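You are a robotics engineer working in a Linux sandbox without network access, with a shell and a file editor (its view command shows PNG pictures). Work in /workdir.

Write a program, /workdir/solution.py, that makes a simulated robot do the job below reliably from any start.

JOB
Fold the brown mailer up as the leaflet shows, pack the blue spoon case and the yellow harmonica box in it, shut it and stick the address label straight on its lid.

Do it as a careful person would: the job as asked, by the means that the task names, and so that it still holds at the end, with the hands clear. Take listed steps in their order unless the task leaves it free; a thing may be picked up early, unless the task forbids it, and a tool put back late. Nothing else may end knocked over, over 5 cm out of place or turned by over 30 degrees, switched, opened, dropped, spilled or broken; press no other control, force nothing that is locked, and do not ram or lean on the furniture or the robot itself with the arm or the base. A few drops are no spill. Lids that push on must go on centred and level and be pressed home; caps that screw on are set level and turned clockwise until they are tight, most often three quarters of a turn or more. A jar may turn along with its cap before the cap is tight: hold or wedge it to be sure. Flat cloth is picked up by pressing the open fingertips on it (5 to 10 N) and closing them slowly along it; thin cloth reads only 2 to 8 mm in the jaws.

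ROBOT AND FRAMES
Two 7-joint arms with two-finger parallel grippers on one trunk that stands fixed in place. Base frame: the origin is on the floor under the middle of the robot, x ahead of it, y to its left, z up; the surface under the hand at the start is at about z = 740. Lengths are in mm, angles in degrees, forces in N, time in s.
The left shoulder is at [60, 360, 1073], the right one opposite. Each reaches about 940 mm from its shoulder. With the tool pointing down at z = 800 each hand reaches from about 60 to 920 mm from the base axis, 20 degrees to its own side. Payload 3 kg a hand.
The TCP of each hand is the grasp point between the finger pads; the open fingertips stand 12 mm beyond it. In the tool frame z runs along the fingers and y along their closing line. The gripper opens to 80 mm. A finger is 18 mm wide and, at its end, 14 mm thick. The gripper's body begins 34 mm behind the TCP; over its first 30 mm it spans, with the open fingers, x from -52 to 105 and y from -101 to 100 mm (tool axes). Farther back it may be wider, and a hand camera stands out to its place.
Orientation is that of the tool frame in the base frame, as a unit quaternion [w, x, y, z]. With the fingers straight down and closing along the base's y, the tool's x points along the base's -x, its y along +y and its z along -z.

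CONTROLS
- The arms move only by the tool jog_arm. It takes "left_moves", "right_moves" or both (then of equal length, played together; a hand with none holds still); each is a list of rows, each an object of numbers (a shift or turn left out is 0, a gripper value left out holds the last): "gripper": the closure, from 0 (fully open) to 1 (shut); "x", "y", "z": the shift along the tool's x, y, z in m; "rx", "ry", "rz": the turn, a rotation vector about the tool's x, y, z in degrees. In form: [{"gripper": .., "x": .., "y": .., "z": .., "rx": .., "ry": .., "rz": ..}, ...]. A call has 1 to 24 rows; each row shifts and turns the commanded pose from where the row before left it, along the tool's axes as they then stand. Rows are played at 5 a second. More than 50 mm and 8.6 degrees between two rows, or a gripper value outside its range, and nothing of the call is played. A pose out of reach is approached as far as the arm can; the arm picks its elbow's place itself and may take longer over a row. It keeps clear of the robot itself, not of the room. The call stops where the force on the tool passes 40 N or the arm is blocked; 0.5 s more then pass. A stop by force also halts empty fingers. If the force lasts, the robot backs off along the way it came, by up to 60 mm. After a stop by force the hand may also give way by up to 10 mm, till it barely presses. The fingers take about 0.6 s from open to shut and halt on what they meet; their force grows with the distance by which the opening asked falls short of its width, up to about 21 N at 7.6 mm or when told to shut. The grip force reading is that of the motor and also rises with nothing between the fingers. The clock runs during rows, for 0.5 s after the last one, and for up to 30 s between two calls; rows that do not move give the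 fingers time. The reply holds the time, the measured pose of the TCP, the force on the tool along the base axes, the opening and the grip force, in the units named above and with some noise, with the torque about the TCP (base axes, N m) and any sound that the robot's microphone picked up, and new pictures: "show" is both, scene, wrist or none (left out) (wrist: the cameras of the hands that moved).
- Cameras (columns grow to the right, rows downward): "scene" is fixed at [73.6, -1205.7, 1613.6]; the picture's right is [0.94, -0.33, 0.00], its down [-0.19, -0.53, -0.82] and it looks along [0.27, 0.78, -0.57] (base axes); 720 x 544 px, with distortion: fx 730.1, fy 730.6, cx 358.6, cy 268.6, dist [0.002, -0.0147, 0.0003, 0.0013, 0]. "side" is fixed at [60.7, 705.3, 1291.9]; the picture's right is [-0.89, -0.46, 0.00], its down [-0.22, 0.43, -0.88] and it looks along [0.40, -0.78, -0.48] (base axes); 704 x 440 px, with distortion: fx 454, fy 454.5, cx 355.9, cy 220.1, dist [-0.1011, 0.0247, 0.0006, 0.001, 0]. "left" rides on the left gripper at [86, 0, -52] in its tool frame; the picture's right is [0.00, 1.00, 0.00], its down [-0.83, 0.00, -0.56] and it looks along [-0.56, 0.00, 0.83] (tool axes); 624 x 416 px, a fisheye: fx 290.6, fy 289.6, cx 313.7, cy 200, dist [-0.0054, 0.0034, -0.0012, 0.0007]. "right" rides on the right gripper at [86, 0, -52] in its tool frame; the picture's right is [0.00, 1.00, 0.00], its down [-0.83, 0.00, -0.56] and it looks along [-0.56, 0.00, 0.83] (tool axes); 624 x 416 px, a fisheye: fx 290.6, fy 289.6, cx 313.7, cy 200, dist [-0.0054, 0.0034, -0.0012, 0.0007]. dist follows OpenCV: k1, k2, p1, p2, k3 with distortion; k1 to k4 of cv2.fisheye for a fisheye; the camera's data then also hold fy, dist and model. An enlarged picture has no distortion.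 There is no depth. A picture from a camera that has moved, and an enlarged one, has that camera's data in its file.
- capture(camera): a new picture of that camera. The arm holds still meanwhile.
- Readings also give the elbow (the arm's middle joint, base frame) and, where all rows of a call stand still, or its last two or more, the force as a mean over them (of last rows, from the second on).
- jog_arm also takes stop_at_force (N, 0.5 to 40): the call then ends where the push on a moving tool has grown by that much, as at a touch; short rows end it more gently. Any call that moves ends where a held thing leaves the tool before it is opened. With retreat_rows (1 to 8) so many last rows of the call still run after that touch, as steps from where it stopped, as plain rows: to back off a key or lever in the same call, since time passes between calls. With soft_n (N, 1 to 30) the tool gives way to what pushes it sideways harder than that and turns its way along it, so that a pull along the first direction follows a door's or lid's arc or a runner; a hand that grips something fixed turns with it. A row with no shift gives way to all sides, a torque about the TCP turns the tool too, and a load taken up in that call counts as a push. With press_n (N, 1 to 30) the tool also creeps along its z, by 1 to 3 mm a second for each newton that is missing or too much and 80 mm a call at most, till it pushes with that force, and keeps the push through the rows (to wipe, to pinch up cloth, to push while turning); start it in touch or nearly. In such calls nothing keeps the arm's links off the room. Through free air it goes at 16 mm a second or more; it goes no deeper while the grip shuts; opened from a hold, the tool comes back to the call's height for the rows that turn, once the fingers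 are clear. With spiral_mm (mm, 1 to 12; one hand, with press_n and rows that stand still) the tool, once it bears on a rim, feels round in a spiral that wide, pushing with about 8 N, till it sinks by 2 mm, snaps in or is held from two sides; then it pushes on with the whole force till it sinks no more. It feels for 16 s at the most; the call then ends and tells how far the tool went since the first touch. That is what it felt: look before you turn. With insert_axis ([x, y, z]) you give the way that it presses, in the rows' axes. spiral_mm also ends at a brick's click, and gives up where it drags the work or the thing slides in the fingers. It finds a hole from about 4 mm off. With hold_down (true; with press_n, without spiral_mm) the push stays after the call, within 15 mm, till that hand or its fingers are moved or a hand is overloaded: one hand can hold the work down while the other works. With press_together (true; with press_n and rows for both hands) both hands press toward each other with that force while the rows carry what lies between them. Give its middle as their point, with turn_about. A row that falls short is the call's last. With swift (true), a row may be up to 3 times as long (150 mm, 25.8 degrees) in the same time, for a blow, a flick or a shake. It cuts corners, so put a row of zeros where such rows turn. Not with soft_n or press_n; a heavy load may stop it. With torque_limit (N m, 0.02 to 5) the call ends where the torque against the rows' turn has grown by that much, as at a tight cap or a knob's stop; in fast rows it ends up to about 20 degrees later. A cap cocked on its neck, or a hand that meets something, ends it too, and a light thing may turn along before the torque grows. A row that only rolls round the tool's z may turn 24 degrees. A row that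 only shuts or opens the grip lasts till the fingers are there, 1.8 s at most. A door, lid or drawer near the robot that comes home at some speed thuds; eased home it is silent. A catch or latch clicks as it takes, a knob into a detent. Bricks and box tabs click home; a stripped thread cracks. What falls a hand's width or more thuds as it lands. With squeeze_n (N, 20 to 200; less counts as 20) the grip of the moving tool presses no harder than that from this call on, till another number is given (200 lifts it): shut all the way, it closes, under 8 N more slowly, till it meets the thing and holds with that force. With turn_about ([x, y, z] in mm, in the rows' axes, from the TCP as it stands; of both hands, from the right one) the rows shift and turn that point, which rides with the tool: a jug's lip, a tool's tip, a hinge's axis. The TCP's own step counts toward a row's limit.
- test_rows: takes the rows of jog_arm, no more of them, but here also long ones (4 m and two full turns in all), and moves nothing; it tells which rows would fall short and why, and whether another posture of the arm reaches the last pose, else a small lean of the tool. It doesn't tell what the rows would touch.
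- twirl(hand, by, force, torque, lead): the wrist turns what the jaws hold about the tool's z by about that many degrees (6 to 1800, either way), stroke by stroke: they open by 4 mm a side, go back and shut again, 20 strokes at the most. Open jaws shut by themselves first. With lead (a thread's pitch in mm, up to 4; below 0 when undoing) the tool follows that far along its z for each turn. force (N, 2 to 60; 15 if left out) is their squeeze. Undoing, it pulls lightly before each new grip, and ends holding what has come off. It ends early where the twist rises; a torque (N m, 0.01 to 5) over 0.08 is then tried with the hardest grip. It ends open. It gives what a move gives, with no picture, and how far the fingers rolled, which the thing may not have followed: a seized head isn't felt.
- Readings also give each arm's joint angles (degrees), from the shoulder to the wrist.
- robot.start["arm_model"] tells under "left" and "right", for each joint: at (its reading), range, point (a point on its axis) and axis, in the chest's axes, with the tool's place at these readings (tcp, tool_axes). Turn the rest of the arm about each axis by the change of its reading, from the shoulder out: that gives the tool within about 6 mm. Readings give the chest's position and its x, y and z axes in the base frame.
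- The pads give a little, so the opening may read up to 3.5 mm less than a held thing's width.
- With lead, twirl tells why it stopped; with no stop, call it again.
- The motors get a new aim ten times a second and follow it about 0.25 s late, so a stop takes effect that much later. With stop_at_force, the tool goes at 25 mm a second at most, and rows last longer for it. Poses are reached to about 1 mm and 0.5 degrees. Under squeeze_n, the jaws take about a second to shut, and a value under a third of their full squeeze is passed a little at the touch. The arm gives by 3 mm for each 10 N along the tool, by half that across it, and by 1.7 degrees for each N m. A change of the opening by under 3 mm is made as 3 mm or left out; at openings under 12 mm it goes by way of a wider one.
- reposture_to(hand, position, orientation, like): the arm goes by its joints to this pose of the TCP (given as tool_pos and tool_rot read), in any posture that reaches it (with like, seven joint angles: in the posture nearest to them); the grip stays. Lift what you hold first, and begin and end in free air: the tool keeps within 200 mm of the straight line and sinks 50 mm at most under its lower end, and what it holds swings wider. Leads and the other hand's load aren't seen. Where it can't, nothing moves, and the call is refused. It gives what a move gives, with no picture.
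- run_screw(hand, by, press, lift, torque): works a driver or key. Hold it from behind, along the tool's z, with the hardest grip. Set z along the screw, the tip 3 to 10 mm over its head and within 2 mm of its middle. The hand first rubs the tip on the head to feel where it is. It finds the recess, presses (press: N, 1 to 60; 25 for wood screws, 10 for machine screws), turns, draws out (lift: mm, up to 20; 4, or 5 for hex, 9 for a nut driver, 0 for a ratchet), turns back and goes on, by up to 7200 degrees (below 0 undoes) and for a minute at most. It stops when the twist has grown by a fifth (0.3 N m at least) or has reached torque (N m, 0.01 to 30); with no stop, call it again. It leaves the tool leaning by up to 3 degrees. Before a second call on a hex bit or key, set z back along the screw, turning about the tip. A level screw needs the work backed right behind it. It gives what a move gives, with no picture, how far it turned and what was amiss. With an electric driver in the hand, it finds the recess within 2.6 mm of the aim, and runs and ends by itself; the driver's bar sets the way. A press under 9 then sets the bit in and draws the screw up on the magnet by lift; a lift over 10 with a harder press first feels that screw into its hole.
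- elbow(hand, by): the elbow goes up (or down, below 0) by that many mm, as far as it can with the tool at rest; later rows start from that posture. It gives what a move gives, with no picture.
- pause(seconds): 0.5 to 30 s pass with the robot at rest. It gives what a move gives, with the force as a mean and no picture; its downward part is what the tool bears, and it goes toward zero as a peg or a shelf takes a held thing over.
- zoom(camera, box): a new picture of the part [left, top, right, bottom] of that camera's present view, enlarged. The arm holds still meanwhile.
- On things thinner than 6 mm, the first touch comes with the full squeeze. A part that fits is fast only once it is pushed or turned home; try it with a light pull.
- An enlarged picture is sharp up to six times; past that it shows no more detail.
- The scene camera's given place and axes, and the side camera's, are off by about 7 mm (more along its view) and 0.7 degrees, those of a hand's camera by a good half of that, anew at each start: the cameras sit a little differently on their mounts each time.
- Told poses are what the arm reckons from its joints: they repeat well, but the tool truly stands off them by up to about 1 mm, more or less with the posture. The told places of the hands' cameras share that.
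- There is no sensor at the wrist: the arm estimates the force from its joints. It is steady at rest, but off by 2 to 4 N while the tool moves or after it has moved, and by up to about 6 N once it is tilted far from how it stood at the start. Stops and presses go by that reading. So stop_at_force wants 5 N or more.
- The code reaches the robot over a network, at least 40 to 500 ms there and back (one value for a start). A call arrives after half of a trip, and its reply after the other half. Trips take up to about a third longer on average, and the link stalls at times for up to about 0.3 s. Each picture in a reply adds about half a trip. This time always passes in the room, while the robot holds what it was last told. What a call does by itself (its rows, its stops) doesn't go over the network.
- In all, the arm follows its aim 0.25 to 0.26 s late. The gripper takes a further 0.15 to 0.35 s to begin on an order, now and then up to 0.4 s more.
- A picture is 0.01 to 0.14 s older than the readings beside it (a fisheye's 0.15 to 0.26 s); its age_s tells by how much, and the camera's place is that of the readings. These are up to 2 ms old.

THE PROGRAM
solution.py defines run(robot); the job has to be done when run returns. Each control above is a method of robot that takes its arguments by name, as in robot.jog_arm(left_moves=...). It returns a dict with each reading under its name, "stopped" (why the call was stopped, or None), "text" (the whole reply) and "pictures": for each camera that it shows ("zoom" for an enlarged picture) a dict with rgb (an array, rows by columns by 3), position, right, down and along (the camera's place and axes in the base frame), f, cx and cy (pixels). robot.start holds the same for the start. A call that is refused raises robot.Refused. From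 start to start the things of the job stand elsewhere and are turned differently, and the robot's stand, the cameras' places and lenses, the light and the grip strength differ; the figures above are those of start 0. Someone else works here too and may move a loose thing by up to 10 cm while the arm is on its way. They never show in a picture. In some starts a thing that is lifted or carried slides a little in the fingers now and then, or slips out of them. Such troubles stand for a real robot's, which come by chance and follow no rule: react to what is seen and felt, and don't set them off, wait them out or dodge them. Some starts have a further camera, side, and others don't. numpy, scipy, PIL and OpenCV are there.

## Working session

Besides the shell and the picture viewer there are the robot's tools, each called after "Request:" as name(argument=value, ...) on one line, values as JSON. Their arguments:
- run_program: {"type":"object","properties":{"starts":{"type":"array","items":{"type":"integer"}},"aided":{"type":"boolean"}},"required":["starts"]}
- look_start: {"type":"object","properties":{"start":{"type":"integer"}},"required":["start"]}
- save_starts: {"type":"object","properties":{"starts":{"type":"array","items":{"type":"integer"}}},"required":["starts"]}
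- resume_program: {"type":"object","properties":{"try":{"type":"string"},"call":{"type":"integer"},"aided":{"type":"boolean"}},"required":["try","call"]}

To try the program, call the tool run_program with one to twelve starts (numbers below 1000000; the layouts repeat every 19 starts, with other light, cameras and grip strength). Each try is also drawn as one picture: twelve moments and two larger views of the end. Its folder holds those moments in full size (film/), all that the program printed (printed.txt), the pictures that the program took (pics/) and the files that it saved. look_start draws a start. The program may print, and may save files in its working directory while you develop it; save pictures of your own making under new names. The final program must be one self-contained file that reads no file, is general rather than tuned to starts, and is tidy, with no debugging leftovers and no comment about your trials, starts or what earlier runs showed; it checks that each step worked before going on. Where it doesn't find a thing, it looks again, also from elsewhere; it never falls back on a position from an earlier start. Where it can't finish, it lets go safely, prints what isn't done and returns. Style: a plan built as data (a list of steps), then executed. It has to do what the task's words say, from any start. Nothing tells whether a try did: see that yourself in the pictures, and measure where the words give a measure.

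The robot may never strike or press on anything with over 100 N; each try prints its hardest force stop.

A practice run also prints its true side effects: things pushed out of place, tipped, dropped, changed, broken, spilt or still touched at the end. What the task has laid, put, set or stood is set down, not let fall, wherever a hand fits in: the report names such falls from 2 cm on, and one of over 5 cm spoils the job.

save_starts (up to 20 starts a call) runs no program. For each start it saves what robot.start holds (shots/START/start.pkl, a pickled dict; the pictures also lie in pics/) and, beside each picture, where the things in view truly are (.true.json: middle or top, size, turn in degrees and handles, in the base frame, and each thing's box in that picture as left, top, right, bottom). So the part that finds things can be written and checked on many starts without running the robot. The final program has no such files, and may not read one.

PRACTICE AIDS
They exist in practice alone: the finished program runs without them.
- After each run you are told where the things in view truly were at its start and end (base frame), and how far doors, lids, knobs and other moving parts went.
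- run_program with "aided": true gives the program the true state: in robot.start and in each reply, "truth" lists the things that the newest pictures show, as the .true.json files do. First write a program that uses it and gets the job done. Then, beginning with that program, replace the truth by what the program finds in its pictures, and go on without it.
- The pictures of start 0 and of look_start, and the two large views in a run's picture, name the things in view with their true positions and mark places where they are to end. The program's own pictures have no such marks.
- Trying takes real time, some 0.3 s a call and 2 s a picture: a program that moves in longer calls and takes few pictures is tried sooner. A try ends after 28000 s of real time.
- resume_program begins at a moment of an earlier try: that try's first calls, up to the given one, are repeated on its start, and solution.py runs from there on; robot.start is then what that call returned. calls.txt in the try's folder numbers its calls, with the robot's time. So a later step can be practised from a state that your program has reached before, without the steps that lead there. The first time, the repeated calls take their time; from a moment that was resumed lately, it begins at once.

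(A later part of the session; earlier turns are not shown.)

```bash
cd /workdir && cat src/dev_lab.py src/s1.py src/s2.py src/s3.py src/t5.py
```

```text
import json
from PIL import Image
np.set_printoptions(precision=1, suppress=True, linewidth=170)
def save(p,name):
    Image.fromarray(p['rgb']).save(name+'.png')
    json.dump({k:(v.tolist() if hasattr(v,'tolist') else v) for k,v in p.items() if k!='rgb'},open(name+'.json','w'))
def project(c,P):
    d=np.asarray(P,float)-np.asarray(c['position'])
    x,y,z=d@np.asarray(c['right']),d@np.asarray(c['down']),d@np.asarray(c['along'])
    k=c.get('dist'); m=c.get('model')
    if m=='fisheye':
        r=np.hypot(x,y)+1e-9; t=np.arctan2(r,z); t2=t*t
        td=t*(1+t2*(k[0]+t2*(k[1]+t2*(k[2]+t2*k[3])))); a,b=x/r*td,y/r*td
    else:
        z=np.maximum(z,1e-3); a,b=x/z,y/z
        if m=='radial':
            r2=np.minimum(a*a+b*b,2); g=1+r2*(k[0]+r2*(k[1]+r2*k[4]))
            a,b=a*g+2*k[2]*a*b+k[3]*(r2+2*a*a),b*g+k[2]*(r2+2*b*b)+2*k[3]*a*b
    return np.stack([c['cx']+c['f']*a,c['cy']+c.get('fy',c['f'])*b],-1)
class Lab(Arms):
    def __init__(s,robot):
        super().__init__(robot); s.truth={}; s.n=0; s.prev={}; s.cams={}; s.note(robot.start); s.heard=[]; s.book={}
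        if RESUME:
            s.n=RESUME['n']; s.truth={**RESUME['truth'],**s.truth}; s.prev=RESUME['prev']; s.F=Frame(*RESUME['F']) if RESUME['F'] else None
            s.aim={h:Pose(np.array(a[0]),np.array(a[1]),None) for h,a in RESUME['aim'].items()}
    def note(s,r):
        s.cams.update(r.get('pictures') or {})
        t=r.get('truth')
        if t:
            if isinstance(t,dict): t=t.get('things',t)
            for x in t: s.truth[x['name']]=x
    def call(s,control,**a):
        r=super().call(control,**a); s.n+=1; s.note(r); s.keep()
        extra=[l for l in r['text'].split('\n') if l.strip() and not l.startswith(('truth','time:','left_','right_','chest ','left joints','right joints','stops so far'))]
        if extra and control not in('capture','zoom','elbow'): print(f'  TEXT[{s.n}]',' | '.join(extra)[:300])
        return r
    F=None
    def keep(s):
        with open('book.jsonl','a') as f:
            f.write(json.dumps({'n':s.n,'truth':s.truth,'prev':s.prev,'F':[*s.F.origin[:2],s.F.yaw] if s.F else None,'aim':{h:[a.p.tolist(),a.R.tolist()] for h,a in s.aim.items()}})+'\n')
    def look(s):
        for c in ('scene','side'):
            try: s.call('capture',camera=c)
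            except s.robot.Refused: pass
    def true_box(s):
        m=s.truth['brown mailer']; return Frame(m['centre'][0],m['centre'][1],m['yaw'])
    def log(s,tag,F,pic=True,hs=HANDS,q=False):
        s.F=F
        if pic is True: s.look()
        elif pic: s.call('capture',camera=pic)
        o=f'[{s.n}] {tag:8s}'
        for h in hs:
            o+=f' {h[0].upper()}{F.local(s.pose(h).p)} F{(F.R.T@s.force(h)).round().astype(int)} w{s.state[h+"_width"]:.0f}'
            if q: o+=f' q{np.round(s.state[h+"_joint angles"]).astype(int)}'
        now={k.replace('brown mailer ',''):v['now'] for k,v in s.truth.items() if 'now' in v}
        m=s.truth.get('brown mailer')
        if m: o+=f" box{F.local(np.array(m['centre'],float)).round().astype(int)} {m['yaw']:.0f} {m.get('tilt')}"
        ab=lambda k:''.join(w[0] if i<len(k.split())-1 else w[:3] for i,w in enumerate(k.split()))
        o+=' '+' '.join(f'{ab(k)}={v:.0f}' for k,v in now.items() if abs(v-s.prev.get(k,0))>.9); s.prev.update({k:v for k,v in now.items() if abs(v-s.prev.get(k,0))>.9})
        print(o.replace('  ',' ').replace('[ ','['))
    def view(s,name,P,w=170,cams=('scene','side')):
        for cam in cams:
            if cam not in s.cams: continue
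            c=s.cams[cam]; q=project(c,P); k=w*c['f']/np.linalg.norm(P-c['position'])
            H,W=c['rgb'].shape[:2]
            box=[max(q[0]-k,0),max(q[1]-k*.8,0),min(q[0]+k,W),min(q[1]+k*.8,H)]
            save(s.call('zoom',camera=cam,box=[int(b) for b in box])['pictures']['zoom'],f'{name}_{cam}')
def arc(hinge, radius, angle, sign):
    return hinge[0] + sign * radius * cos(angle), hinge[1] + radius * sin(angle)
def span(a, b, step):
    return np.linspace(a, b, max(1, math.ceil(abs(b - a) / step)) + 1)
ramp = np.interp

def front_wall(g, F):
    hold = lambda dz: F.tool((0, 30, BOARD + dz), -90, (0, 42), 60, (-9, 0, TIP))
    push = lambda v, z, t=0: F.tool((0, v, z), -90, (0, -t), 0, (-9, 0, TIP))
    g.travel({'right': hold(20), 'left': push(-131, 20)}, 860)
    g.move({'right': [hold(4)], 'left': [push(-131, 4)]}, step=10)
    g.move({'right': [hold(-4.5)], 'left': [push(-131, -3)]}, step=.7); g.log('down', F, 0)
    z0 = F.local(g.pose('left').p)[2] - TIP; z = z0
    g.move({'left': [push(-131, z)]}, step=.7)
    while F.local(g.pose('left').p)[2] - TIP < z0 + .25:
        z += .3; g.move({'left': [push(-131, z)]})
    v = -131
    while (F.R.T @ g.force('left'))[1] > -9 and v < -105:
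        v += 2.5; g.move({'left': [push(v, z)]}, step=.8)
    hv = F.local(g.pose('left').p)[1] + 9 + 59; r = hv - v
    A = lambda a: push(*arc((hv, z), r, a, -1))
    g.move({'left': [A(a) for a in (1.5, 3, 6, 10, 15, 20, 25, 30, 35, 40, 44)]}); g.log('lift', F, 'scene')
    g.move({'left': [A(a) for a in (38, 32, 26)] + [push(*arc((hv, z), 62, 20, -1)), push(hv-68, 18)]})
    Q = lambda a: push(*arc((hv - 5, BOARD), ramp(a, [0, 40, 70], [50, 50, 44]), a, -1), ramp(a,[70,130],[20,30]))
    g.move({'left': [push(hv-68, 10, 20), push(hv-56, 9, 20)] + [Q(a) for a in span(12, 150, 6)]})
    g.call('pause', seconds=3); g.log('over', F, 'scene')
    g.move({'left': [Q(a) for a in span(144, 64, 8)]})
    g.move({'right': [hold(8)]}, step=3); g.log('front', F, 'scene')

def drag(g, F, G):
    dz = {h: 3 for h in HANDS}
    at = lambda H, d=0: {h: [H.tool((128, 0, BOARD + dz[h] + d), -45, (9, -9), 0, (9, 0, TIP), SIDE[h])] for h in HANDS}
    g.travel({h: p[0] for h, p in at(F, 15).items()}, 860); g.move(at(F), step=6)
    f0 = {h: g.force(h)[2] for h in HANDS}
    dz = {h: -1 for h in HANDS}; g.move(at(F), step=.8)
    for k in range(2):
        for h in HANDS: dz[h] += (g.force(h)[2] - f0[h] - 5) / 3.3
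        g.move(at(F), step=.8)
    way = [Frame(*(F.origin + (G.origin - F.origin) * f)[:2], F.yaw + (G.yaw - F.yaw) * f) for f in np.linspace(0, 1.1, 7)[1:]]
    g.move({h: [at(H)[h][0] for H in way] for h in HANDS}, step=8); g.move(at(way[-1], 5), step=1.5); g.move(at(way[-1], 100)); g.log('dragged', G, 'scene')

LEAN = [0]
def grip(F, s, width=0, wall=90, dz=0):
    return F.tipped((0, -64, 1.4), u=90 - wall).tool((76, -64, 47 + dz), 0, (LEAN[0], 0), width, (0, 0, 0), s)

def pinch(g, F, s, other):
    h = HAND[s]
    g.travel({h: grip(F, s, 40, 84, 40), HAND[-s]: other}, 880)
    g.move({h: [grip(F, s, 40, 84)]}, step=15); g.move({h: [grip(F, s, 0, 84)]}); g.call('pause', seconds=.5); g.log('pinch', F, 'scene', q=True)

def back_wall(g, F, s):
    h, o = HAND[s], HAND[-s]
    P = lambda u, v, z, lean, cam=0: F.tool((u, v, z), cam, (lean * cos(cam), lean * sin(cam)), 0, side=s)
    G = lambda a: F.tipped((-s * 160, 0, 0), v=-s * a)
    g.move({h: [P(115, 270, 60, 25), P(112, 270, 14, 25)], o: [grip(G(7), -s), grip(G(15), -s)]}, step=15); g.log('roll', F, q=True)
    g.move({h: [P(84, 270, 16, 28), P(79, 270, 30, 38)]}, step=6)
    def A(e):
        v, z = arc((64, 1.4), 203, e, 1)
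        return P(79, v + 18 * sin(e), z - 27, 38)
    g.move({h: [A(e) for e in span(16.5, 21, 1)], o: [grip(G(a), -s, 0, 112 - 1.5 * a) for a in (12.5, 10, 7.5, 5, 2.5, 0)]}); g.log('under', F)
    g.move({h: [A(e) for e in span(21, 45, 1.5)]}); g.log('45', F)
    g.move({h: [A(e) for e in span(45, 68, 1.5)]}); g.log('68', F, q=True)
    v, z = arc((64, 1.4), 203, 68, 1)
    W = lambda a: F.tool((-30, *arc((65, 1.4), 53, a, 1)), 90, (0, ramp(a, [90, 140], [45, 28])), 0, (-9, 0, TIP), s)
    g.move({h: [P(79 - 20 * f, v + 17 - 16 * f, z - 27 - 20 * f, 38 + 7 * f, 90 * f) for f in span(0, 1, .1)]}); g.log('yawed', F, q=True)
    g.move({h: [P(-10, 108, 70, 45, 90), W(62)]}, step=12); g.log('wedge', F, q=True)
    g.move({h: [W(a) for a in span(62, 112, 5)], o: [grip(F, -s, 0, a) for a in np.linspace(112, 76, 11)]}); g.log('112', F)
    g.move({h: [W(a) for a in span(112, 148, 4)]}); g.call('pause', seconds=3); g.log('148', F, q=True)
    g.view('c', F.world((0, 40, 110)), 240, ('side',))
    g.move({h: [W(a) for a in span(140, 68, 8)], o: [grip(F, -s, 0, a) for a in np.linspace(76, 86, 10)]}); g.log('back', F)
    g.move({h: [P(-10, 130, 35, 45, 90), P(190, 130, 45, 45, 90)]}); g.log('out', F)

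def carry(g, F, G, s):
    h = HAND[s]
    way = [Frame(*(F.origin + (G.origin - F.origin) * f)[:2], F.yaw + (G.yaw - F.yaw) * f) for f in np.linspace(0, 1, 5)]
    g.move({h: [grip(H, s, 0, 88, 1.5) for H in way] + [grip(G, s, 0, 88)]}, step=15); g.log('carried', G, q=True)

BACK_EAR = [(190, 108, 70, -10, 25, 8), (190, 108, 22, -10, 25, 8), (148, 108, 22, -10, 25, 8), (149, 83, 26, -10, 25, 8), (147, 66, 31, -20, 22, 5),
            (139, 52, 35, -30, 18, 3), (126, 41, 37, -40, 15, 0), (110, 35, 37, -48, 12, 0), (94, 35, 37, -58, 8, 0),
            (79, 41, 36, -70, 5, 0), (68, 54, 34, -80, 5, 0), (68, 58, 33, -80, 5, 0)]
FRONT_EAR = [(u, v, z, 0, 10, 0) for u, v, z in [(146, -99, 80), (146, -99, 35), (148, -71, 35), (146, -53, 35), (136, -37, 35), (120, -26, 35),
            (106, -22, 35), (96, -20, 35), (84, -21, 35), (71, -27, 35), (68, -31, 35)]]

def ears(g, F, s):
    h = HAND[s]
    for name, way, off in (('back', BACK_EAR, 6), ('front', FRONT_EAR, 5)):
        P = [F.tool((u, v, z), cam, lean, 0, side=s) for u, v, z, cam, *lean in way]
        g.travel({h: P[0]}, 850); g.call('elbow', hand=h, by=200)
        g.move({h: P[1:off + 2]}, step=12); g.log('90', F, q=True)
        g.move({h: P[off + 2:]}, step=8); g.call('pause', seconds=3); g.log(name, F, q=True)
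        g.move({h: P[:off - 1:-1] + [P[off]._replace(p=P[off].p + F.R @ (s * 20, 0, 60))]}); g.log('free', F)

def side(g, F, s):
    h, o = HAND[s], HAND[-s]
    G = lambda a: grip(F.tipped((-s * 103, 0, 0), v=-s * a), -s)
    P = lambda u, z, cam, lean, w=0: F.tool((u, -10, z), cam, (lean, 0), w, (0, w / 2, TIP), s)
    g.travel({h: P(255, 110, 0, 25)}, 860)
    g.move({h: [P(255, 100, 0, 25), P(250, 90, 0, 25)], o: [G(12), G(24)]}, step=12); g.log('rolled', F, q=True)
    g.move({h: [P(212, 90, 0, 25), P(205, 108, 0, 25)]}, step=8)
    g.move({h: [P(197, 115, 0, 25), P(186, 111, 0, 25), P(177, 96, 0, 25), P(162, 86, 0, 25)], o: [G(18), G(12), G(6), G(0)]}, step=4); g.log('scooped', F)
    g.view(f'a{s}', F.world((s * 120, 0, 60)), 170)
    g.move({h: [P(147, 98, -30, 25), P(120, 108, -60, 25), P(85, 104, -90, 25)]}, step=5); g.log('up', F, q=True)
    g.move({h: [P(83, 100, -90, 27, 25), P(80, 96, -90, 30, 55)]}, step=5); g.log('open', F)
    g.move({h: [P(73, 85, -90, 30, 55), P(62, 65, -90, 27, 55)]}, step=4); g.log('180', F)
    g.view(f'b{s}', F.world((s * 90, 0, 60)), 150)
    g.move({h: [P(63, 54, -90, 20, 50), P(66, 43, -90, 13, 44)]}, step=3); g.log('210', F)
    g.move({h: [P(72, 35, -90, 6, 36), P(79, 29, -90, 0, 28)]}, step=3); g.log('240', F)
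    g.view(f'c{s}', F.world((s * 90, 0, 40)), 150)
    g.move({h: [P(85, 26, -90, 0, 22), P(91, 25, -90, 0, 16)]}, step=2); g.log('260', F)
    g.move({h: [P(99.5, 25, -90, 0, 0)]}); g.call('pause', seconds=1); g.log('shut', F)
    g.move({h: [P(84.5, 25, -90, 0, 30)]}); g.move({h: [P(84.5, 110, -90, 0, 30)]}); g.log('done', F)
    g.view(f'd{s}', F.world((s * 90, 0, 40)), 150)

def swap(g, F, s):
    """hand s takes the front wall over"""
    h, o = HAND[s], HAND[-s]
    g.move({o: [grip(F, -s, 40, 86)]}); g.move({o: [grip(F, -s, 40, 86, 50), F.tool((190, -30, 120), 0, (10, 0), 0, side=-s)]})
    LEAN[0] = 10
    g.travel({h: grip(F, s, 40, 86, 40)}, 860)
    g.move({h: [grip(F, s, 40, 86)]}, step=15); g.move({h: [grip(F, s, 0, 86)]}); g.move({h: [grip(F, s, 0, 88)]}); g.log('pinch', F, 'scene', q=True)
def run(robot):
    g = Lab(robot); F = Frame(520, 0, -90); LEAN[0] = 10; s = -1; h = 'left'
    P = lambda u, v, z: F.tool((u, v, z), 0, (38, 0), 0, side=s)
    def A(wall, lid):
        v, z = arc(arc((64, 1.4), 59, wall, 1), 144, wall + lid, 1); e = wall + lid
        return P(79, v + 18 * sin(e), z - 27 * (1 - .7 * sin(e) ** 2))
    g.travel({h: P(200, 260, 130)}, 960)
    g.move({h: [P(200, 260, 100), P(79, 250, 110)]}); g.log('under', F, 'scene')
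    for wall, lid in ((80, -5), (90, 10), (92, 22)):
        g.move({h: [A(w, l) for w, l in zip(np.linspace(62, wall, 6), np.linspace(-19, lid, 6))]}, step=8); g.call('pause', seconds=4); g.log('push', F)
        g.move({h: [A(w, l) for w, l in zip(np.linspace(wall, 58, 6), np.linspace(lid, -22, 6))]}, step=12); g.call('pause', seconds=2); g.log('free', F)
        g.call('pause', seconds=15); g.log('later', F)
    g.move({h: [P(220, 240, 130)]})
    side(g, F, -1)
```

```bash
cd /workdir && cat dev/geo.py dev/dry.py dev/kin.py dev/mont.py; ls runs | tail -20; ls start0/pics
```

```text
"""offline model of the mailer and the hand: clearances and sketches"""
import sys; sys.path.insert(0,'/workdir/dev')
exec(open('/workdir/src/a_motion.py').read()); exec(open('/workdir/src/b_frame.py').read())
from scipy.spatial import ConvexHull
np.set_printoptions(precision=1, suppress=True, linewidth=170)
def rect(a,b,c,d): return [(a,c),(b,c),(b,d),(a,d)]
PAN={'base':(None,None,rect(-103,103,-64,64)),
 'fw':('base',('v',-64,-1),rect(-100,100,-122.5,-64)),'bw':('base',('v',64,1),rect(-100,100,64,123)),
 'lid':('bw',('v',123,1),rect(-92,92,123,247.7)),
 'tuck':('lid',('v',247.7,1),[(-88,247.7),(88,247.7),(88,278),(82,294),(66,300),(-66,300),(-82,294),(-88,278)])}
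for n,s in (('r',1),('l',-1)):
    m=lambda P,t=1:[(s*a,t*b) for a,b in P]
    ear=[(100,66),(160,66),(160,105),(136,121),(100,121)]
    PAN[n+'fe']=('fw',('u',100*s,s),m(ear,-1)); PAN[n+'be']=('bw',('u',100*s,s),m(ear))
    PAN[n+'ow']=('base',('u',103.3*s,s),m(rect(103.3,162.3,-66,66))); PAN[n+'top']=(n+'ow',('u',162.3*s,s),m(rect(162.3,169.1,-61,61)))
    PAN[n+'iw']=(n+'top',('u',169.1*s,s),m([(169.1,-61),(226,-59),(226,-45),(229.5,-45),(229.5,-22),(226,-22),(226,22),(229.5,22),(229.5,45),(226,45),(226,59),(169.1,61)]))
    PAN[n+'wing']=('lid',('u',92*s,s),m([(92,241),(142,223),(142,182),(137,170),(126,150),(112,133),(92,126)]))
def fill(P,st=3):
    P=np.array(P,float); g=np.stack(np.meshgrid(np.arange(P[:,0].min(),P[:,0].max(),st),np.arange(P[:,1].min(),P[:,1].max(),st)),-1).reshape(-1,2)
    g=[p for p in g if cv2.pointPolygonTest(P.astype(np.float32),(float(p[0]),float(p[1])),False)>=0]
    e=[a+(b-a)*t for a,b in zip(P,np.roll(P,-1,0)) for t in np.linspace(0,1,int(np.linalg.norm(b-a)/2)+2)]
    return np.c_[np.array(g+e),np.full(len(g)+len(e),1.4)]
PTS={k:fill(v[2]) for k,v in PAN.items()}
def frames(ang,B=None):
    T={'base':(np.eye(3),np.zeros(3)) if B is None else B}
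    for k,(par,h,_) in PAN.items():
        if par is None: continue
        a=ang.get(k,0)*h[2]; R=turn(x=a) if h[0]=='v' else turn(y=-a); o=np.array([0,h[1],1.4] if h[0]=='v' else [h[1],0,1.4])
        Rp,tp=T[par]; T[k]=(Rp@R,tp+Rp@(o-R@o))
    return T
def cloud(ang,B=None):
    T=frames(ang,B); return {k:PTS[k]@T[k][0].T+T[k][1] for k in PAN}
def parts(w):
    box=lambda rows:np.array([(x,y,z) for z,xs,ys in rows for x in xs for y in ys],float)
    ring=lambda c,r,zs:np.array([(c[0]+r*cos(a),c[1]+r*sin(a),z) for a in range(0,360,30) for z in zs])
    P={}
    for n,s in (('f+',1),('f-',-1)):
        P[n]=box([(12,(-9,9),(s*w/2,s*(w/2+14))),(-18,(-10,10),(s*w/2,s*(w/2+26))),(-34,(-10.5,10.5),(s*w/2,s*(w/2+26)))])
    P['body']=box([(-34,(-20,20),(-100,100)),(-60,(-25,25),(-102,102)),(-88,(-32,32),(-102,102)),(-100,(-32,32),(-95,95))])
    c=np.array([(x,y,z) for x in(-16,16) for y in(-16,16) for z in (-16,16)])@turn(y=-34).T+[88,0,-55]
    P['cam']=c; P['arm']=box([(-62,(78,92),(-7,7)),(-105,(28,42),(-7,7))])
    P['l7']=ring((0,0),45,(-100,-160)); P['bump']=ring((50,0),26,(-110,-140)); P['l6']=ring((0,0),50,(-160,-270))
    return P
_H={}
def hulls(w):
    w=round(w)
    if w not in _H: _H[w]={k:(v,ConvexHull(v).equations) for k,v in parts(w).items()}
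    return _H[w]
F0=Frame(0,0,0); F0.origin=np.zeros(3)
def gaps(pose,ang,B=None,extra={},below=8):
    out=[]; C={**cloud(ang,B),**extra}
    for n,(V,E) in hulls(pose.width).items():
        z=(V@pose.R.T+pose.p)[:,2].min()
        if z<below: out.append((round(z),n,'table'))
        for k,P in C.items():
            d=((P-pose.p)@pose.R@E[:,:3].T+E[:,3]).max(1).min()-1.4
            if d<below: out.append((round(d),n,k))
    return sorted(out)
def say(tag,*a,**k): print(tag,' '.join(f'{n}/{p}:{d}' for d,n,p in gaps(*a,**k)))
def sketch(states,out='/tmp/v.png',views=((0,90),(0,0),(90,0)),s=.8,ctr=(0,30,70),size=330):
    rows=[]
    for poses,ang,B in states:
        r=[]
        for az,el in views:
            V=turn(z=az)@turn(x=-el); im=np.full((size,size,3),255,np.uint8)
            pr=lambda P:(((P-ctr)@V)[:,[0,2]]*[s,-s]+size/2).astype(np.int32)
            T=frames(ang,B)
            cv2.polylines(im,[pr(np.array([(-300,-300,0),(300,-300,0),(300,300,0),(-300,300,0)]))],True,(0,160,0))
            for k in PAN: cv2.polylines(im,[pr(np.c_[np.array(PAN[k][2]),np.full(len(PAN[k][2]),1.4)]@T[k][0].T+T[k][1])],True,(20,90,170),1,cv2.LINE_AA)
            for p in poses:
                for n,v in parts(p.width).items(): cv2.polylines(im,[cv2.convexHull(pr(v@p.R.T+p.p))],True,(200,0,0) if n[0]=='f' else (90,90,90),1,cv2.LINE_AA)
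            cv2.rectangle(im,(0,0),(size-1,size-1),(0,0,0)); r.append(im)
        rows.append(np.vstack(r))
    cv2.imwrite(out,np.hstack(rows))
ramp=np.interp
def gap_to(pose,P,names=('f+','f-')):
    H=hulls(pose.width); L=(P-pose.p)@pose.R
    return min((L@H[n][1][:,:3].T+H[n][1][:,3]).max(1).min() for n in names)-1.4
def contact(panel,at,ang,cam,lean,w=0,B=None,tip=(0,0,TIP),sign=-1):
    """tip centre so that the fingers just touch the panel from its outside, near its point `at`"""
    T=frames(ang,B)[panel]; p=T[0]@[*at,1.4]+T[1]; n=sign*T[0][:,2]; P=PTS[panel]@T[0].T+T[1]
    d=60.
    for i in range(60):
        pose=F0.tool(p+n*d,cam,lean,w,tip); g=gap_to(pose,P)
        if g<.1: break
        d-=max(g*.8,.1)
    return p+n*d,pose
"""kinematic dry run of solution.py: joint limits and arm-to-arm gaps"""
import sys; sys.path.insert(0,'/workdir/dev')
from kin import *
import importlib.util, glob
def segd(a,b,c,d):
    t=np.linspace(0,1,9)[:,None]; P=a+(b-a)*t; e=d-c
    u=np.clip((P-c)@e/(e@e+1e-9),0,1)[:,None]; return np.linalg.norm(P-c-u*e,axis=1).min()
def caps(h,q):
    F=chain(h,q); P=lambda i,*p:(F[i]@[*p,1])[:3]
    return {'upper':(P(1,0,0,0),P(2,0,0,-70),62),'elbow':(P(3,0,0,-55),P(3,0,0,55),60),'fore':(P(3,-82.5,60,0),P(4,0,0,-220),62),
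      'fore2':(P(4,0,30,-220),P(4,0,85,-20),42),'wrist':(P(5,0,0,-75),P(5,0,0,10),52),'w6':(P(5,88,35,0),P(5,88,-50,0),48),'w7':(P(6,0,0,50),P(6,0,0,90),48),
      'w7b':(P(6,25,25,82),P(6,45,45,82),26),
      'hand':(P(7,0,-72,-88),P(7,0,72,-88),33),'hand2':(P(7,0,-80,-55),P(7,0,80,-55),22),'cam':(P(7,86,0,-52),P(7,40,0,-90),22)}
def gap(ql,qr):
    a,b=caps('left',ql),caps('right',qr)
    return min((segd(x[0],x[1],y[0],y[1])-x[2]-y[2],k,l) for k,x in a.items() for l,y in b.items())
class Dry:
    class Refused(Exception): pass
    def __init__(s,n):
        s.start=pickle.load(open(f'/workdir/shots/{n}/start.pkl','rb'))
        t=[]
        for f in glob.glob(f'/workdir/shots/{n}/pics/*.true.json'):
            j=json.load(open(f)); t+=j['things'] if isinstance(j,dict) else j
        s.start['truth']=t; s.q={h:np.array(s.start[h+'_joint angles']) for h in HANDS}; s.t=0
        s.cmd={h:(np.array(s.start[h+'_tool_pos']),quat(s.start[h+'_tool_rot'])) for h in HANDS}; s.w={h:80 for h in HANDS}; s.n=0
    def reply(s,**k):
        r={**s.start,'text':'','time':s.t,**k}
        for h in HANDS:
            p,R=s.cmd[h]; x,y,z,w=Rot.from_matrix(R).as_quat()
            r[h+'_tool_pos']=p; r[h+'_tool_rot']=[w,x,y,z]; r[h+'_joint angles']=s.q[h]; r[h+'_width']=s.w[h]
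        return r
    def jog_arm(s,left_moves=None,right_moves=None,**k):
        mv={h:m for h,m in zip(HANDS,(left_moves,right_moves)) if m}; s.n+=1
        worst=(1e9,); bad=[]
        for i in range(len(next(iter(mv.values())))):
            for h,m in mv.items():
                r=m[i]; p,R=s.cmd[h]; d=np.array([r.get(a,0) for a in 'xyz'])*1000; rv=np.array([r.get('r'+a,0) for a in 'xyz'])
                assert np.linalg.norm(d)<=50.01 and (np.linalg.norm(rv)<=8.6 or k.get('swift') or np.linalg.norm(rv[:2])<1e-6),(d,rv)
                s.cmd[h]=(p+R@d,R@Rot.from_rotvec(np.radians(rv)).as_matrix())
                if 'gripper' in r: s.w[h]=80*(1-r['gripper'])
                s.q[h],e=ik(h,s.q[h],*s.cmd[h])
                if e>1: bad.append((h,i,round(e),s.q[h].round()))
            worst=min(worst,gap(s.q['left'],s.q['right'])); s.t+=.2
        s.t+=.7
        if bad: print('  DRY short',s.n,bad[0],len(bad))
        if worst[0]<25: print('  DRY gap',s.n,worst)
        if '-v' in sys.argv: print('  DRY',s.n,{h:s.q[h].round() for h in mv},round(worst[0]),worst[1:])
        return s.reply()
    def capture(s,camera): return s.reply()
    def pause(s,seconds): return s.reply()
    def zoom(s,camera,box): return s.reply(pictures={'zoom':s.start['pictures']['scene']})
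    def elbow(s,hand,by): return s.reply()
    def reposture_to(s,hand,position,orientation,like=None):
        s.cmd[hand]=(np.array(position),quat(orientation)); s.q[hand],e=ik(hand,s.q[hand] if like is None else like,*s.cmd[hand],n=100); return s.reply()
if __name__=='__main__':
    import os
    sp=importlib.util.spec_from_file_location('sol','/workdir/solution.py'); m=importlib.util.module_from_spec(sp); sp.loader.exec_module(m)
    os.makedirs('/tmp/dry',exist_ok=True); os.chdir('/tmp/dry'); m.run(Dry(int(sys.argv[1])))
import sys; sys.path.insert(0,'/workdir/dev')
from base import *
import pickle
MODEL=pickle.load(open('/workdir/shots/6/start.pkl','rb'))['arm_model']
LO,HI=np.array(MODEL['left']['range']).T
def _dh(a,d,al,th):
    ca,sa,ct,st=math.cos(al),math.sin(al),math.cos(th),math.sin(th)
    return np.array([[ct,-st,0,a],[st*ca,ct*ca,-sa,-d*sa],[st*sa,ct*sa,ca,d*ca],[0,0,0,1]])
H=math.pi/2
DH=[(0,333,0),(0,0,-H),(0,316,H),(82.5,0,H),(-82.5,384,-H),(0,0,H),(88,0,H)]
def chain(h,q):
    """frames of the seven links and the tool; q as read"""
    s=-1 if h=='left' else 1
    t=np.radians([s*q[0],q[1],s*q[2],-q[3],s*q[4],180-q[5],s*q[6]+45])
    T=np.eye(4); T[:3,3]=[60,360 if h=='left' else -360,740]; out=[]
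    for (a,d,al),th in zip(DH,t): T=T@_dh(a,d,al,th); out.append(T)
    out.append(T@_dh(0,207,0,-math.pi/4+math.pi))
    return out
def fk(h,q):
    T=chain(h,q)[-1]; return T[:3,3],T[:3,:3]
def jac(h,q):
    F=chain(h,q); p=F[-1][:3,3]; s=-1 if h=='left' else 1
    sg=[s,1,s,-1,s,-1,s]
    J=np.array([np.r_[np.cross(g*T[:3,2],p-T[:3,3]),g*T[:3,2]*200] for T,g in zip(F,sg)]).T
    return J,F
def ik(h,q,P,R,rest=None,n=30,k=.1):
    q=np.array(q,float)
    for i in range(n):
        J,F=jac(h,q); T=F[-1]
        e=np.r_[P-T[:3,3],Rot.from_matrix(R@T[:3,:3].T).as_rotvec()*200]
        if np.linalg.norm(e)<.02 and rest is None: break
        e*=min(1,60/(np.linalg.norm(e)+1e-9))
        free=np.ones(7)
        for _ in range(3):
            Jf=J*free; Ji=Jf.T@np.linalg.inv(Jf@Jf.T+4*np.eye(6))
            dq=np.degrees(Ji@e)
            if rest is not None and i<n-6: dq+=(np.eye(7)-Ji@Jf)@(free*(rest-q))*k
            bad=((q+dq<LO)|(q+dq>HI))&(free>0)
            if not bad.any(): break
            free[bad]=0
        q=np.clip(q+dq,LO,HI)
    p,Rr=fk(h,q)
    return q,np.linalg.norm(P-p)+np.linalg.norm(Rot.from_matrix(R@Rr.T).as_rotvec())*200
if __name__=='__main__':
    st=pickle.load(open('/workdir/shots/6/start.pkl','rb'))
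    for h in HANDS:
        q=MODEL[h]['at']; p,R=fk(h,q); print(p,st[h+'_tool_pos'],R,quat(st[h+'_tool_rot']),chain(h,q)[3][:3,3],st[h+'_elbow'])
import sys,cv2,numpy as np
def mont(files,out,cols=2,w=700,label=True):
    ims=[]
    for f in files:
        im=cv2.imread(f)
        if im is None: continue
        h=int(im.shape[0]*w/im.shape[1]); im=cv2.resize(im,(w,h),interpolation=cv2.INTER_AREA if w<im.shape[1] else cv2.INTER_CUBIC)
        if label:
            t=f.split('/')[-1][:-4]; cv2.putText(im,t,(4,16),0,.55,(0,0,0),3); cv2.putText(im,t,(4,16),0,.55,(0,255,255),1)
        ims.append(im)
    rows=[]
    for i in range(0,len(ims),cols):
        r=ims[i:i+cols]; H=max(x.shape[0] for x in r); row=np.zeros((H,w*cols,3),np.uint8)
        for j,x in enumerate(r): row[:x.shape[0],j*w:(j+1)*w]=x
        rows.append(row)
    cv2.imwrite(out,np.vstack(rows))
if __name__=='__main__':
    mont(sys.argv[3:],'/tmp/v.png',int(sys.argv[1]),int(sys.argv[2]))
028_start10
029_start10
030_start10
031_start10
032_start10
033_start10
034_start10
035_start10
036_start10
037_start10
038_start10
039_start10
040_start10
041_start10
042_start10
043_start10
044_start10
045_start10
046_start10
047_start10
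000_left.json
000_left.png
000_right.json
000_right.png
000_scene.json
000_scene.png
000_side.json
000_side.png
```

View /workdir/start0/pics/000_scene.png

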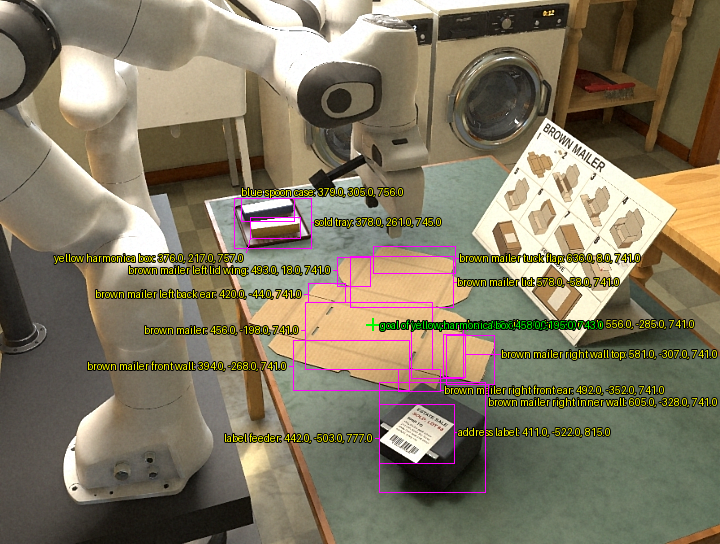

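```bash
cd /workdir && ls runs/047_start10 runs/047_start10/* | head -80; cat runs/047_start10/printed.txt; ls pics dev
```

```text
runs/047_start10/a-1_scene.json
runs/047_start10/a-1_scene.png
runs/047_start10/a-1_side.json
runs/047_start10/a-1_side.png
runs/047_start10/b-1_scene.json
runs/047_start10/b-1_scene.png
runs/047_start10/b-1_side.json
runs/047_start10/b-1_side.png
runs/047_start10/book.jsonl
runs/047_start10/calls.txt
runs/047_start10/film.png
runs/047_start10/printed.txt
runs/047_start10/solution.py

runs/047_start10:
a-1_scene.json
a-1_scene.png
a-1_side.json
a-1_side.png
b-1_scene.json
b-1_scene.png
b-1_side.json
b-1_side.png
book.jsonl
calls.txt
film
film.png
pics
printed.txt
solution.py

runs/047_start10/film:
00_174s.png
01_195s.png
02_220s.png
03_246s.png
04_270s.png
05_284s.png
06_310s.png
07_325s.png
08_351s.png
09_373s.png
10_380s.png
11_388s.png

runs/047_start10/pics:
158_side.json
158_side.png
162_scene.json
162_scene.png
165_scene.json
165_scene.png
166_side.json
166_side.png
169_scene.json
169_scene.png
170_side.json
170_side.png
173_scene.json
173_scene.png
174_side.json
174_side.png
178_scene.json
178_scene.png
179_side.json
179_side.png
182_scene.json
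182_scene.png
183_side.json
183_side.png
186_scene.json
186_scene.png
187_side.json
187_side.png
191_scene.json
191_scene.png
192_side.json
192_side.png
195_scene.json
195_scene.png
[129] under  L[-88.1 248.4 119.7] F[1 -1 -2] w0 R[75.7 -65.4 46.7] F[0 0 2] w3 box[1 1 2] -90 0 lfear=90 bwal=65
[133] push   L[-87.2 127.1 199.8] F[0 0 1] w0 R[75.8 -65.4 46.5] F[-1 0 1] w3 box[2 1 4] -90 1 lid=-17 bwal=88 fwal=89
[137] free   L[-86.9 220.5 126. ] F[1 -1 2] w0 R[75.8 -65.5 46.7] F[0 0 1] w3 box[1 0 2] -90 0 lid=-20 bwal=72 fwal=88 llwin=0
[140] later  L[-87. 220.4 125.7] F[2 -1 1] w0 R[75.7 -65.3 46.7] F[-2 2 1] w3 box[1 0 2] -90 0 bwal=69
[145] push   L[-86.2 54.9 203.9] F[2 -1 0] w0 R[75.7 -65.5 46.3] F[2 -1 1] w3 box[1 0 4] -90 2 tfla=0 lid=5 bwal=92 fwal=90
[149] free   L[-87.2 221.5 130. ] F[0 0 9] w0 R[75.9 -65.6 46.7] F[2 -1 0] w3 box[1 0 2] -90 0 lid=-9 bwal=76 fwal=88 llwin=-1
[152] later  L[-87.4 221.5 129.8] F[0 0 8] w0 R[76. -65.7 46.7] F[2 -2 0] w3 box[1 0 2] -90 0 
[157] push   L[-88.4 19.8 194. ] F[-1 6 7] w0 R[76.1 -67.7 45.9] F[2 -4 2] w3 box[-2 -5 2] -87 0 lid=19 bwal=92
[161] free   L[-84.9 219.7 126.3] F[2 -2 2] w0 R[75.8 -65.1 46.7] F[0 1 1] w3 box[1 0 2] -90 0 lid=2 bwal=77
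[164] later  L[-84.9 219.8 126.3] F[2 -1 1] w0 R[75.8 -65.1 46.7] F[0 1 1] w3 box[1 0 2] -90 0 
[169] rolled  L[-254.4 -12.6 102.6] F[2 -1 -2] w0 q[47  15 -37 142  62  38 -133] R[96.8 -64.  54.3] F[-1 2 7] w3 q[-36 43 53 148 -12 -2 -71] box[11 0 43] -90 24 bwal=73 rowal=24 fwal=90
[173] scooped L[-165.7 -13.1  98.3] F[-1 -2 1] w0 R[76. -63.6 47.1] F[1 0 2] w3 box[2 1 2] -90 0 liwal=7 lwtop=8 lowal=55 rowal=10
[178] up    L[-88.9 -12.5 115.9] F[-1 -2 0] w0 q[65 20 -35 134 68 35 -27] R[76.5 -63.3 47.1] F[2 2 2] w3 q[4 26 26 142 -10 10 -52] box[3 2 2] -91 0 liwal=13 lwtop=19 lowal=90 lfear=91
[181] open   L[-108.3 -12.6  94.7] F[-1 -1 3] w55 R[75.7 -63.8 46.8] F[1 0 2] w3 box[2 1 2] -90 0 lwtop=29
[184] 180   L[-91.7 -12.5 65.7] F[-1 0 4] w55 R[76.4 -63.7 46.8] F[3 1 1] w3 box[2 1 1] -90 0 liwal=48 lwtop=42 lfear=92 lbear=97
[189] 210   L[-88.3 -11.4 58.6] F[0 -4 19] w44 R[75.5 -63.8 46.7] F[1 1 1] w3 box[2 1 1] -90 0 liwal=95 lwtop=22 lfear=102 lbear=93
Traceback (most recent call last):
  File "solution.py", line 378, in run
    side(g, F, -1)
    ~~~~^^^^^^^^^^
  File "solution.py", line 351, in side
    g.move({h: [P(72, 35, -90, 6, 36), P(79, 29, -90, 0, 28)]}, step=3); g.log('240', F)
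    ~~~~~~^^^^^^^^^^^^^^^^^^^^^^^^^^^^^^^^^^^^^^^^^^^^^^^^^^^^^^^^^^^^^
  File "solution.py", line 92, in move
    raise Trouble(reply["stopped"] or "an arm fell short of its pose")
<run_path>.Trouble: an arm fell short of its pose
dev:
base.py
dry.py
e1.py
e2.py
e3.py
e4.py
e5.py
geo.py
kin.py
mont.py
ortho.py
tops.py

pics:
```

```bash
cd /workdir/runs/047_start10 && python3 ../../dev/mont.py 2 700 a-1_scene.png a-1_side.png b-1_scene.png b-1_side.png
```

```text
(no output)
```

View /tmp/v.png

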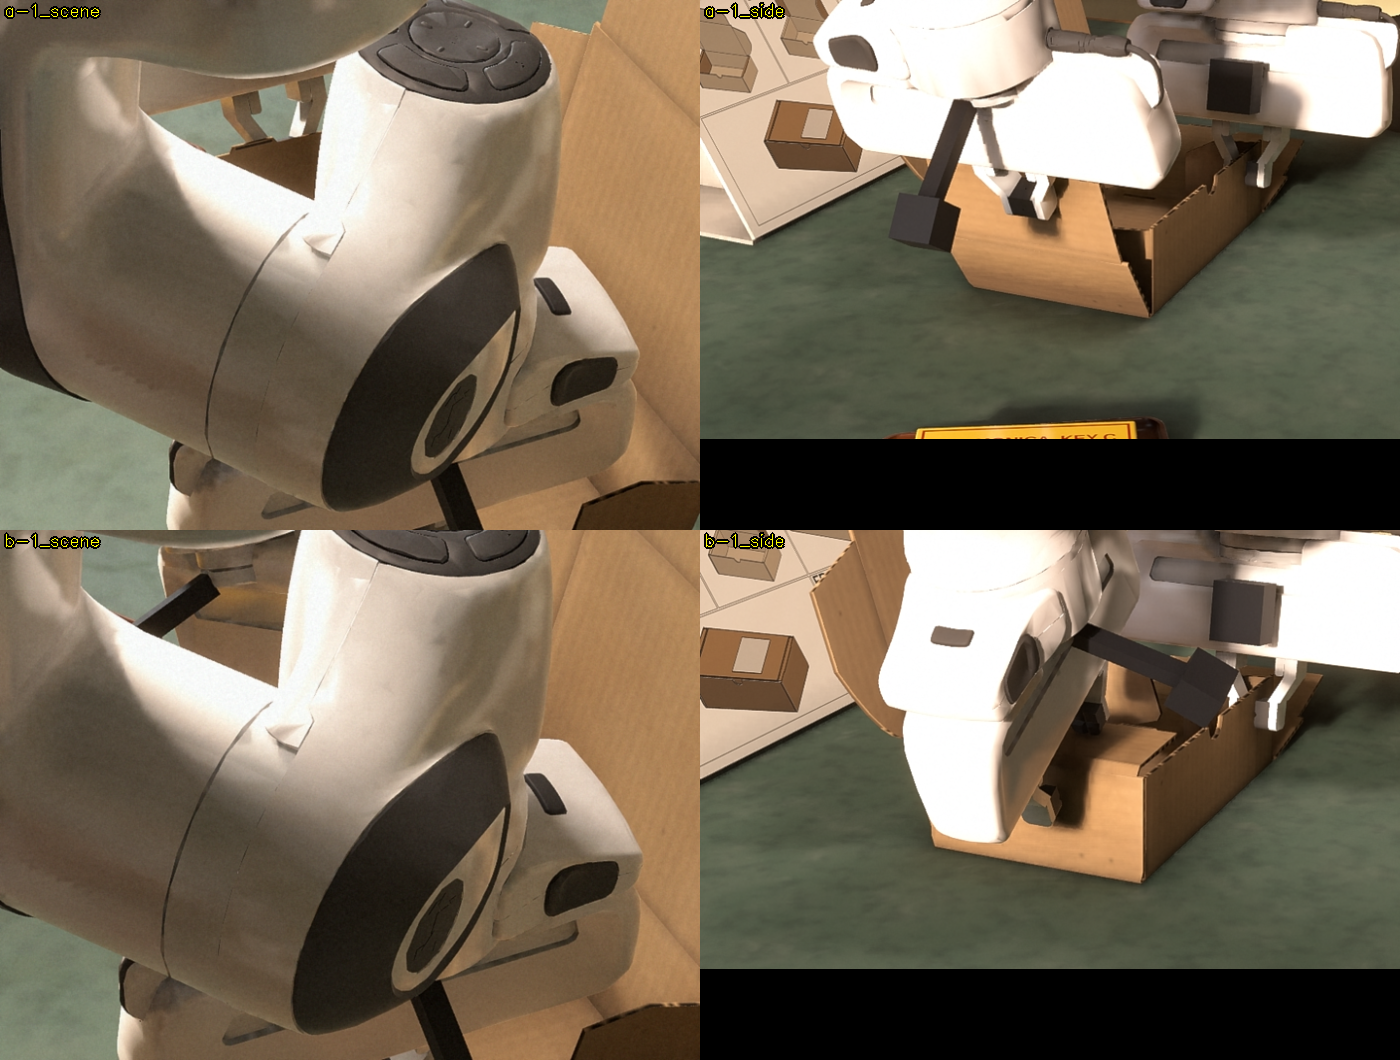

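```bash
cd /workdir/runs && cat 043_start10/printed.txt | cut -c1-260; tail -12 043_start10/solution.py; grep -n "bear=-\|fear=-" */printed.txt | cut -c1-60,150-330 | head -30
```

```text
[9] dragged L[-117.   0.1 115.5] F[0 -1 -1] w0 R[130.3  9.4 115.1] F[0 0 1] w0 box[-6 0 1] -93 0 
[12] down   L[ 0.2 -140.9  13.1] F[1 -1 7] w0 R[-0.3 32. 17.6] F[7 -5 19] w60 box[0 0 1] -93 0 
[21] lift   L[-0.3 -113.5  52.1] F[-1 -9 2] w0 R[-0.7 35.4 17.9] F[3 5 14] w60 box[0 4 1] -93 0 fwal=40
[26] over   L[0.5 -43.2 35.7] F[-2 -3 10] w0 R[-0.5 34.5 18. ] F[3 3 16] w60 box[0 3 1] -93 0 lfear=-12 rfear=-12 fwal=140
[29] front  L[-0.3 -99.5 52.3] F[0 0 0] w0 R[-0.1 31.9 26. ] F[4 0 1] w60 box[0 2 1] -93 0 lfear=-1 rfear=-1 fwal=81
[34] pinch  L[-76.1 -69.7 47.5] F[1 -1 0] w3 q[83  23 -27 144  94  14 -126] R[119.8 270. 111.6] F[0 2 3] w0 q[-42 60 61 106 -40 40 -55] box[0 -1 2] -93 0 fwal=84
[37] roll   L[-91.5 -64.6 67.5] F[0 -2 0] w3 q[75  16 -30 148  98  29 -139] R[117.8 269.8 25.8] F[0 3 3] w0 q[-36 67 53 102 -44 34 -56] box[-7 0 37] -93 12 rlwin=-6 liwal=4 lwtop=5 lowal=2 lbear=2 fwal=88
[41] under  L[-77. -48.2 44.5] F[-1 -4 2] w3 R[87.6 260.4 57.8] F[1 3 2] w0 box[-2 0 10] -91 7 rlwin=-2 liwal=1 lid=3 lwtop=1 lowal=1 bwal=4 lbear=1 fwal=120
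[44] 45    L[-77.5 -49.7 44.2] F[-1 -7 2] w3 R[89. 222.6 129.3] F[5 6 6] w0 box[-2 -3 14] -92 11 lid=15 bwal=15 fwal=124
[47] 68    L[-78. -49.2 44.2] F[-3 -5 2] w3 q[74 28 -34 135 60 50 -99] R[86.9 157.8 173.8] F[5 5 3] w0 q[-59 58 74 130 -39 28 -51] box[-3 -1 7] -91 5 bwal=49 fwal=118
[50] yawed  L[-77.7 -48.5 44.4] F[0 -2 0] w3 q[74 28 -35 134 60 49 -99] R[59.4 151. 154.6] F[6 4 9] w0 q[-25  76  75  79 -36 106 -126] box[-2 0 1] -92 0 tfla=4 lid=17 bwal=54 fwal=112
[53] wedge  L[-76.7 -49.1 44.4] F[1 -3 0] w3 q[74 28 -34 134 60 50 -99] R[-29.2 108.  53.6] F[9 4 9] w0 q[-15  84  70  77 -40  95 -122] box[-1 -2 1] -92 0 tfla=1 lid=24 bwal=59 llwin=1
[56] 112   L[-76.3 -77.3 46.6] F[-1 -3 0] w3 R[-30.8 62.1 53.9] F[2 3 3] w0 box[0 -3 1] -93 0 lid=9 bwal=107 fwal=77
[60] 148   L[-76.3 -77.8 46.5] F[-1 -4 0] w3 q[88  25 -29 142 118  9 -148] R[-30.8 39.4 40.2] F[9 6 24] w0 q[-21  81  68  95 -40  85 -117] box[0 -3 1] -93 0 lid=-41 rbear=-3 bwal=137 lbear=-3
[64] back   L[-76.4 -68.1 47.6] F[-1 -2 3] w3 R[-30.5 99.9 53. ] F[4 1 1] w0 box[0 -1 2] -93 0 lid=-19 bwal=86 lbear=-1 fwal=86
[67] out   L[-76. -68.4 47.7] F[-2 -1 1] w3 R[189.3 138.  53.7] F[4 0 2] w0 box[1 -2 2] -93 0 rbear=-1
[71] carried L[-76. -66.8 47.9] F[1 -1 0] w3 q[72  27 -31 137  75  23 -116] R[240.2 -44.2 111.2] F[-1 2 1] w0 q[-76 43 73 149 -52 27 -46] box[1 -1 2] -90 0 rlwin=0 bwal=70 fwal=88
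[75] at    L[-76. -66.7 47.9] F[0 0 0] w3 q[72  27 -31 137  75  23 -116] R[139.9 71.2 47.7] F[1 3 2] w50 q[-46 63 58 122 -50 26 -50] box[1 -1 2] -90 0 
[78] 90    L[-79.1 -66.6 48. ] F[-5 -3 0] w4 R[115.6  1.4 50.8] F[6 1 5] w32 box[-11  8  1] -83 0 rlwin=35 rbear=74 rwtop=1 fwal=89
[82] ear   L[-78.1 -66.4 48. ] F[-2 0 0] w5 q[71  27 -31 137  76  23 -116] R[65.6 23.9 49.9] F[6 2 2] w20 q[-23 48 50 121 -55 34 -25] box[-15 11  2] -79 0 rlwin=109 rbear=38 bwal=72
[87] free   L[-76.1 -66.8 47.9] F[2 1 0] w3 R[131.3  2.5 111.1] F[1 2 2] w44 box[0 -1 2] -90 0 rlwin=63 fwal=88
  TEXT[89] stopped in row 5 (right hand): the force on the tool passed its limit at 40 N (the readings are from after the stop); the commanded pose is now the measured one
Traceback (most recent call last):
  File "solution.py", line 344, in run
    G = Frame(520, 0, -90); g.travel({'right': F.tool((200, 60, 100), 0, (20, 0), 0)}, 840); carry(g, F, G, -1); ears(g, G, 1)
                                                                                                                 ~~~~^^^^^^^^^
  File "solution.py", line 333, in ears
    g.move({h: [E(-25, e)._replace(p=E(-25, e).p + F.R @ (s * 40, 0, 0)), E(-25, e)]}, step=25); g.log('at', F, q=True)
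    ~~~~~~^^^^^^^^^^^^^^^^^^^^^^^^^^^^^^^^^^^^^^^^^^^^^^^^^^^^^^^^^^^^^^^^^^^^^^^^^^^^^^^^^^^^^
  File "solution.py", line 92, in move
    raise Trouble(reply["stopped"] or "an arm fell short of its pose")
<run_path>.Trouble: stopped in row 5 (right hand): the force on the tool passed its limit at 40 N (the readings are from after the stop); the commanded pose is now the measured one
        g.move({h: [E(-25, e)._replace(p=E(-25, e).p + F.R @ (s * 40, 0, 0)), E(-25, e)]}, step=25); g.log('at', F, q=True)
        g.move({h: [E(a, e) for a in span(-25, 90, 10)]}); g.log('90', F)
        g.move({h: [E(a, e) for a in span(90, 160, 10)]}); g.call('pause', seconds=3); g.log('ear', F, q=True)
        g.view(f'e{s}{e}', F.world((s * 80, 0, 60)), 200)
        g.move({h: [E(a, e) for a in span(150, 70, 10)] + [E(70, e, 100)]}); g.log('free', F)

def run(robot):
    g = Lab(robot); F = g.true_box()
    drag(g, F, Frame(425, -40, -90)); F = g.true_box()
    front_wall(g, F); F = g.true_box()
    pinch(g, F, -1, F.tool((115, 270, 100), 0, (25, 0), 0)); back_wall(g, F, 1)
    G = Frame(520, 0, -90); g.travel({'right': F.tool((200, 60, 100), 0, (20, 0), 0)}, 840); carry(g, F, G, -1); ears(g, G, 1)
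031_start10/printed.txt:3:[11] to140  L[0.9 -44.7 41.3] F[-1
031_start10/printed.txt:4:[14] to155  L[1. -38.9 34.2] F[-3 
031_start10/printed.txt:5:[17] to170  L[1.1 -34.8 27.8] F[-4
031_start10/printed.txt:6:[19]  free  L[-0. -89.5 53.9] F[-1
035_start10/printed.txt:4:[25] over   L[0.1 -42.3 35.2] F[-3
035_start10/printed.txt:5:[28] front  L[-0.3 -98.1 52.3] F[1
040_start10/printed.txt:4:[27] over   L[0.6 -41.8 35.6] F[-2
040_start10/printed.txt:5:[30] front  L[-0.4 -97.6 52.2] F[1
043_start10/printed.txt:4:[26] over   L[0.5 -43.2 35.7] F[-2
043_start10/printed.txt:5:[29] front  L[-0.3 -99.5 52.3] F[0
043_start10/printed.txt:14:[60] 148   L[-76.3 -77.8 46.5] F[95 -40  85 -117] box[0 -3 1] -93 0 lid=-41 rbear=-3 bwal=137 lbear=-3
043_start10/printed.txt:15:[64] back   L[-76.4 -68.1 47.6] Fal=86
043_start10/printed.txt:16:[67] out   L[-76. -68.4 47.7] F[-
```

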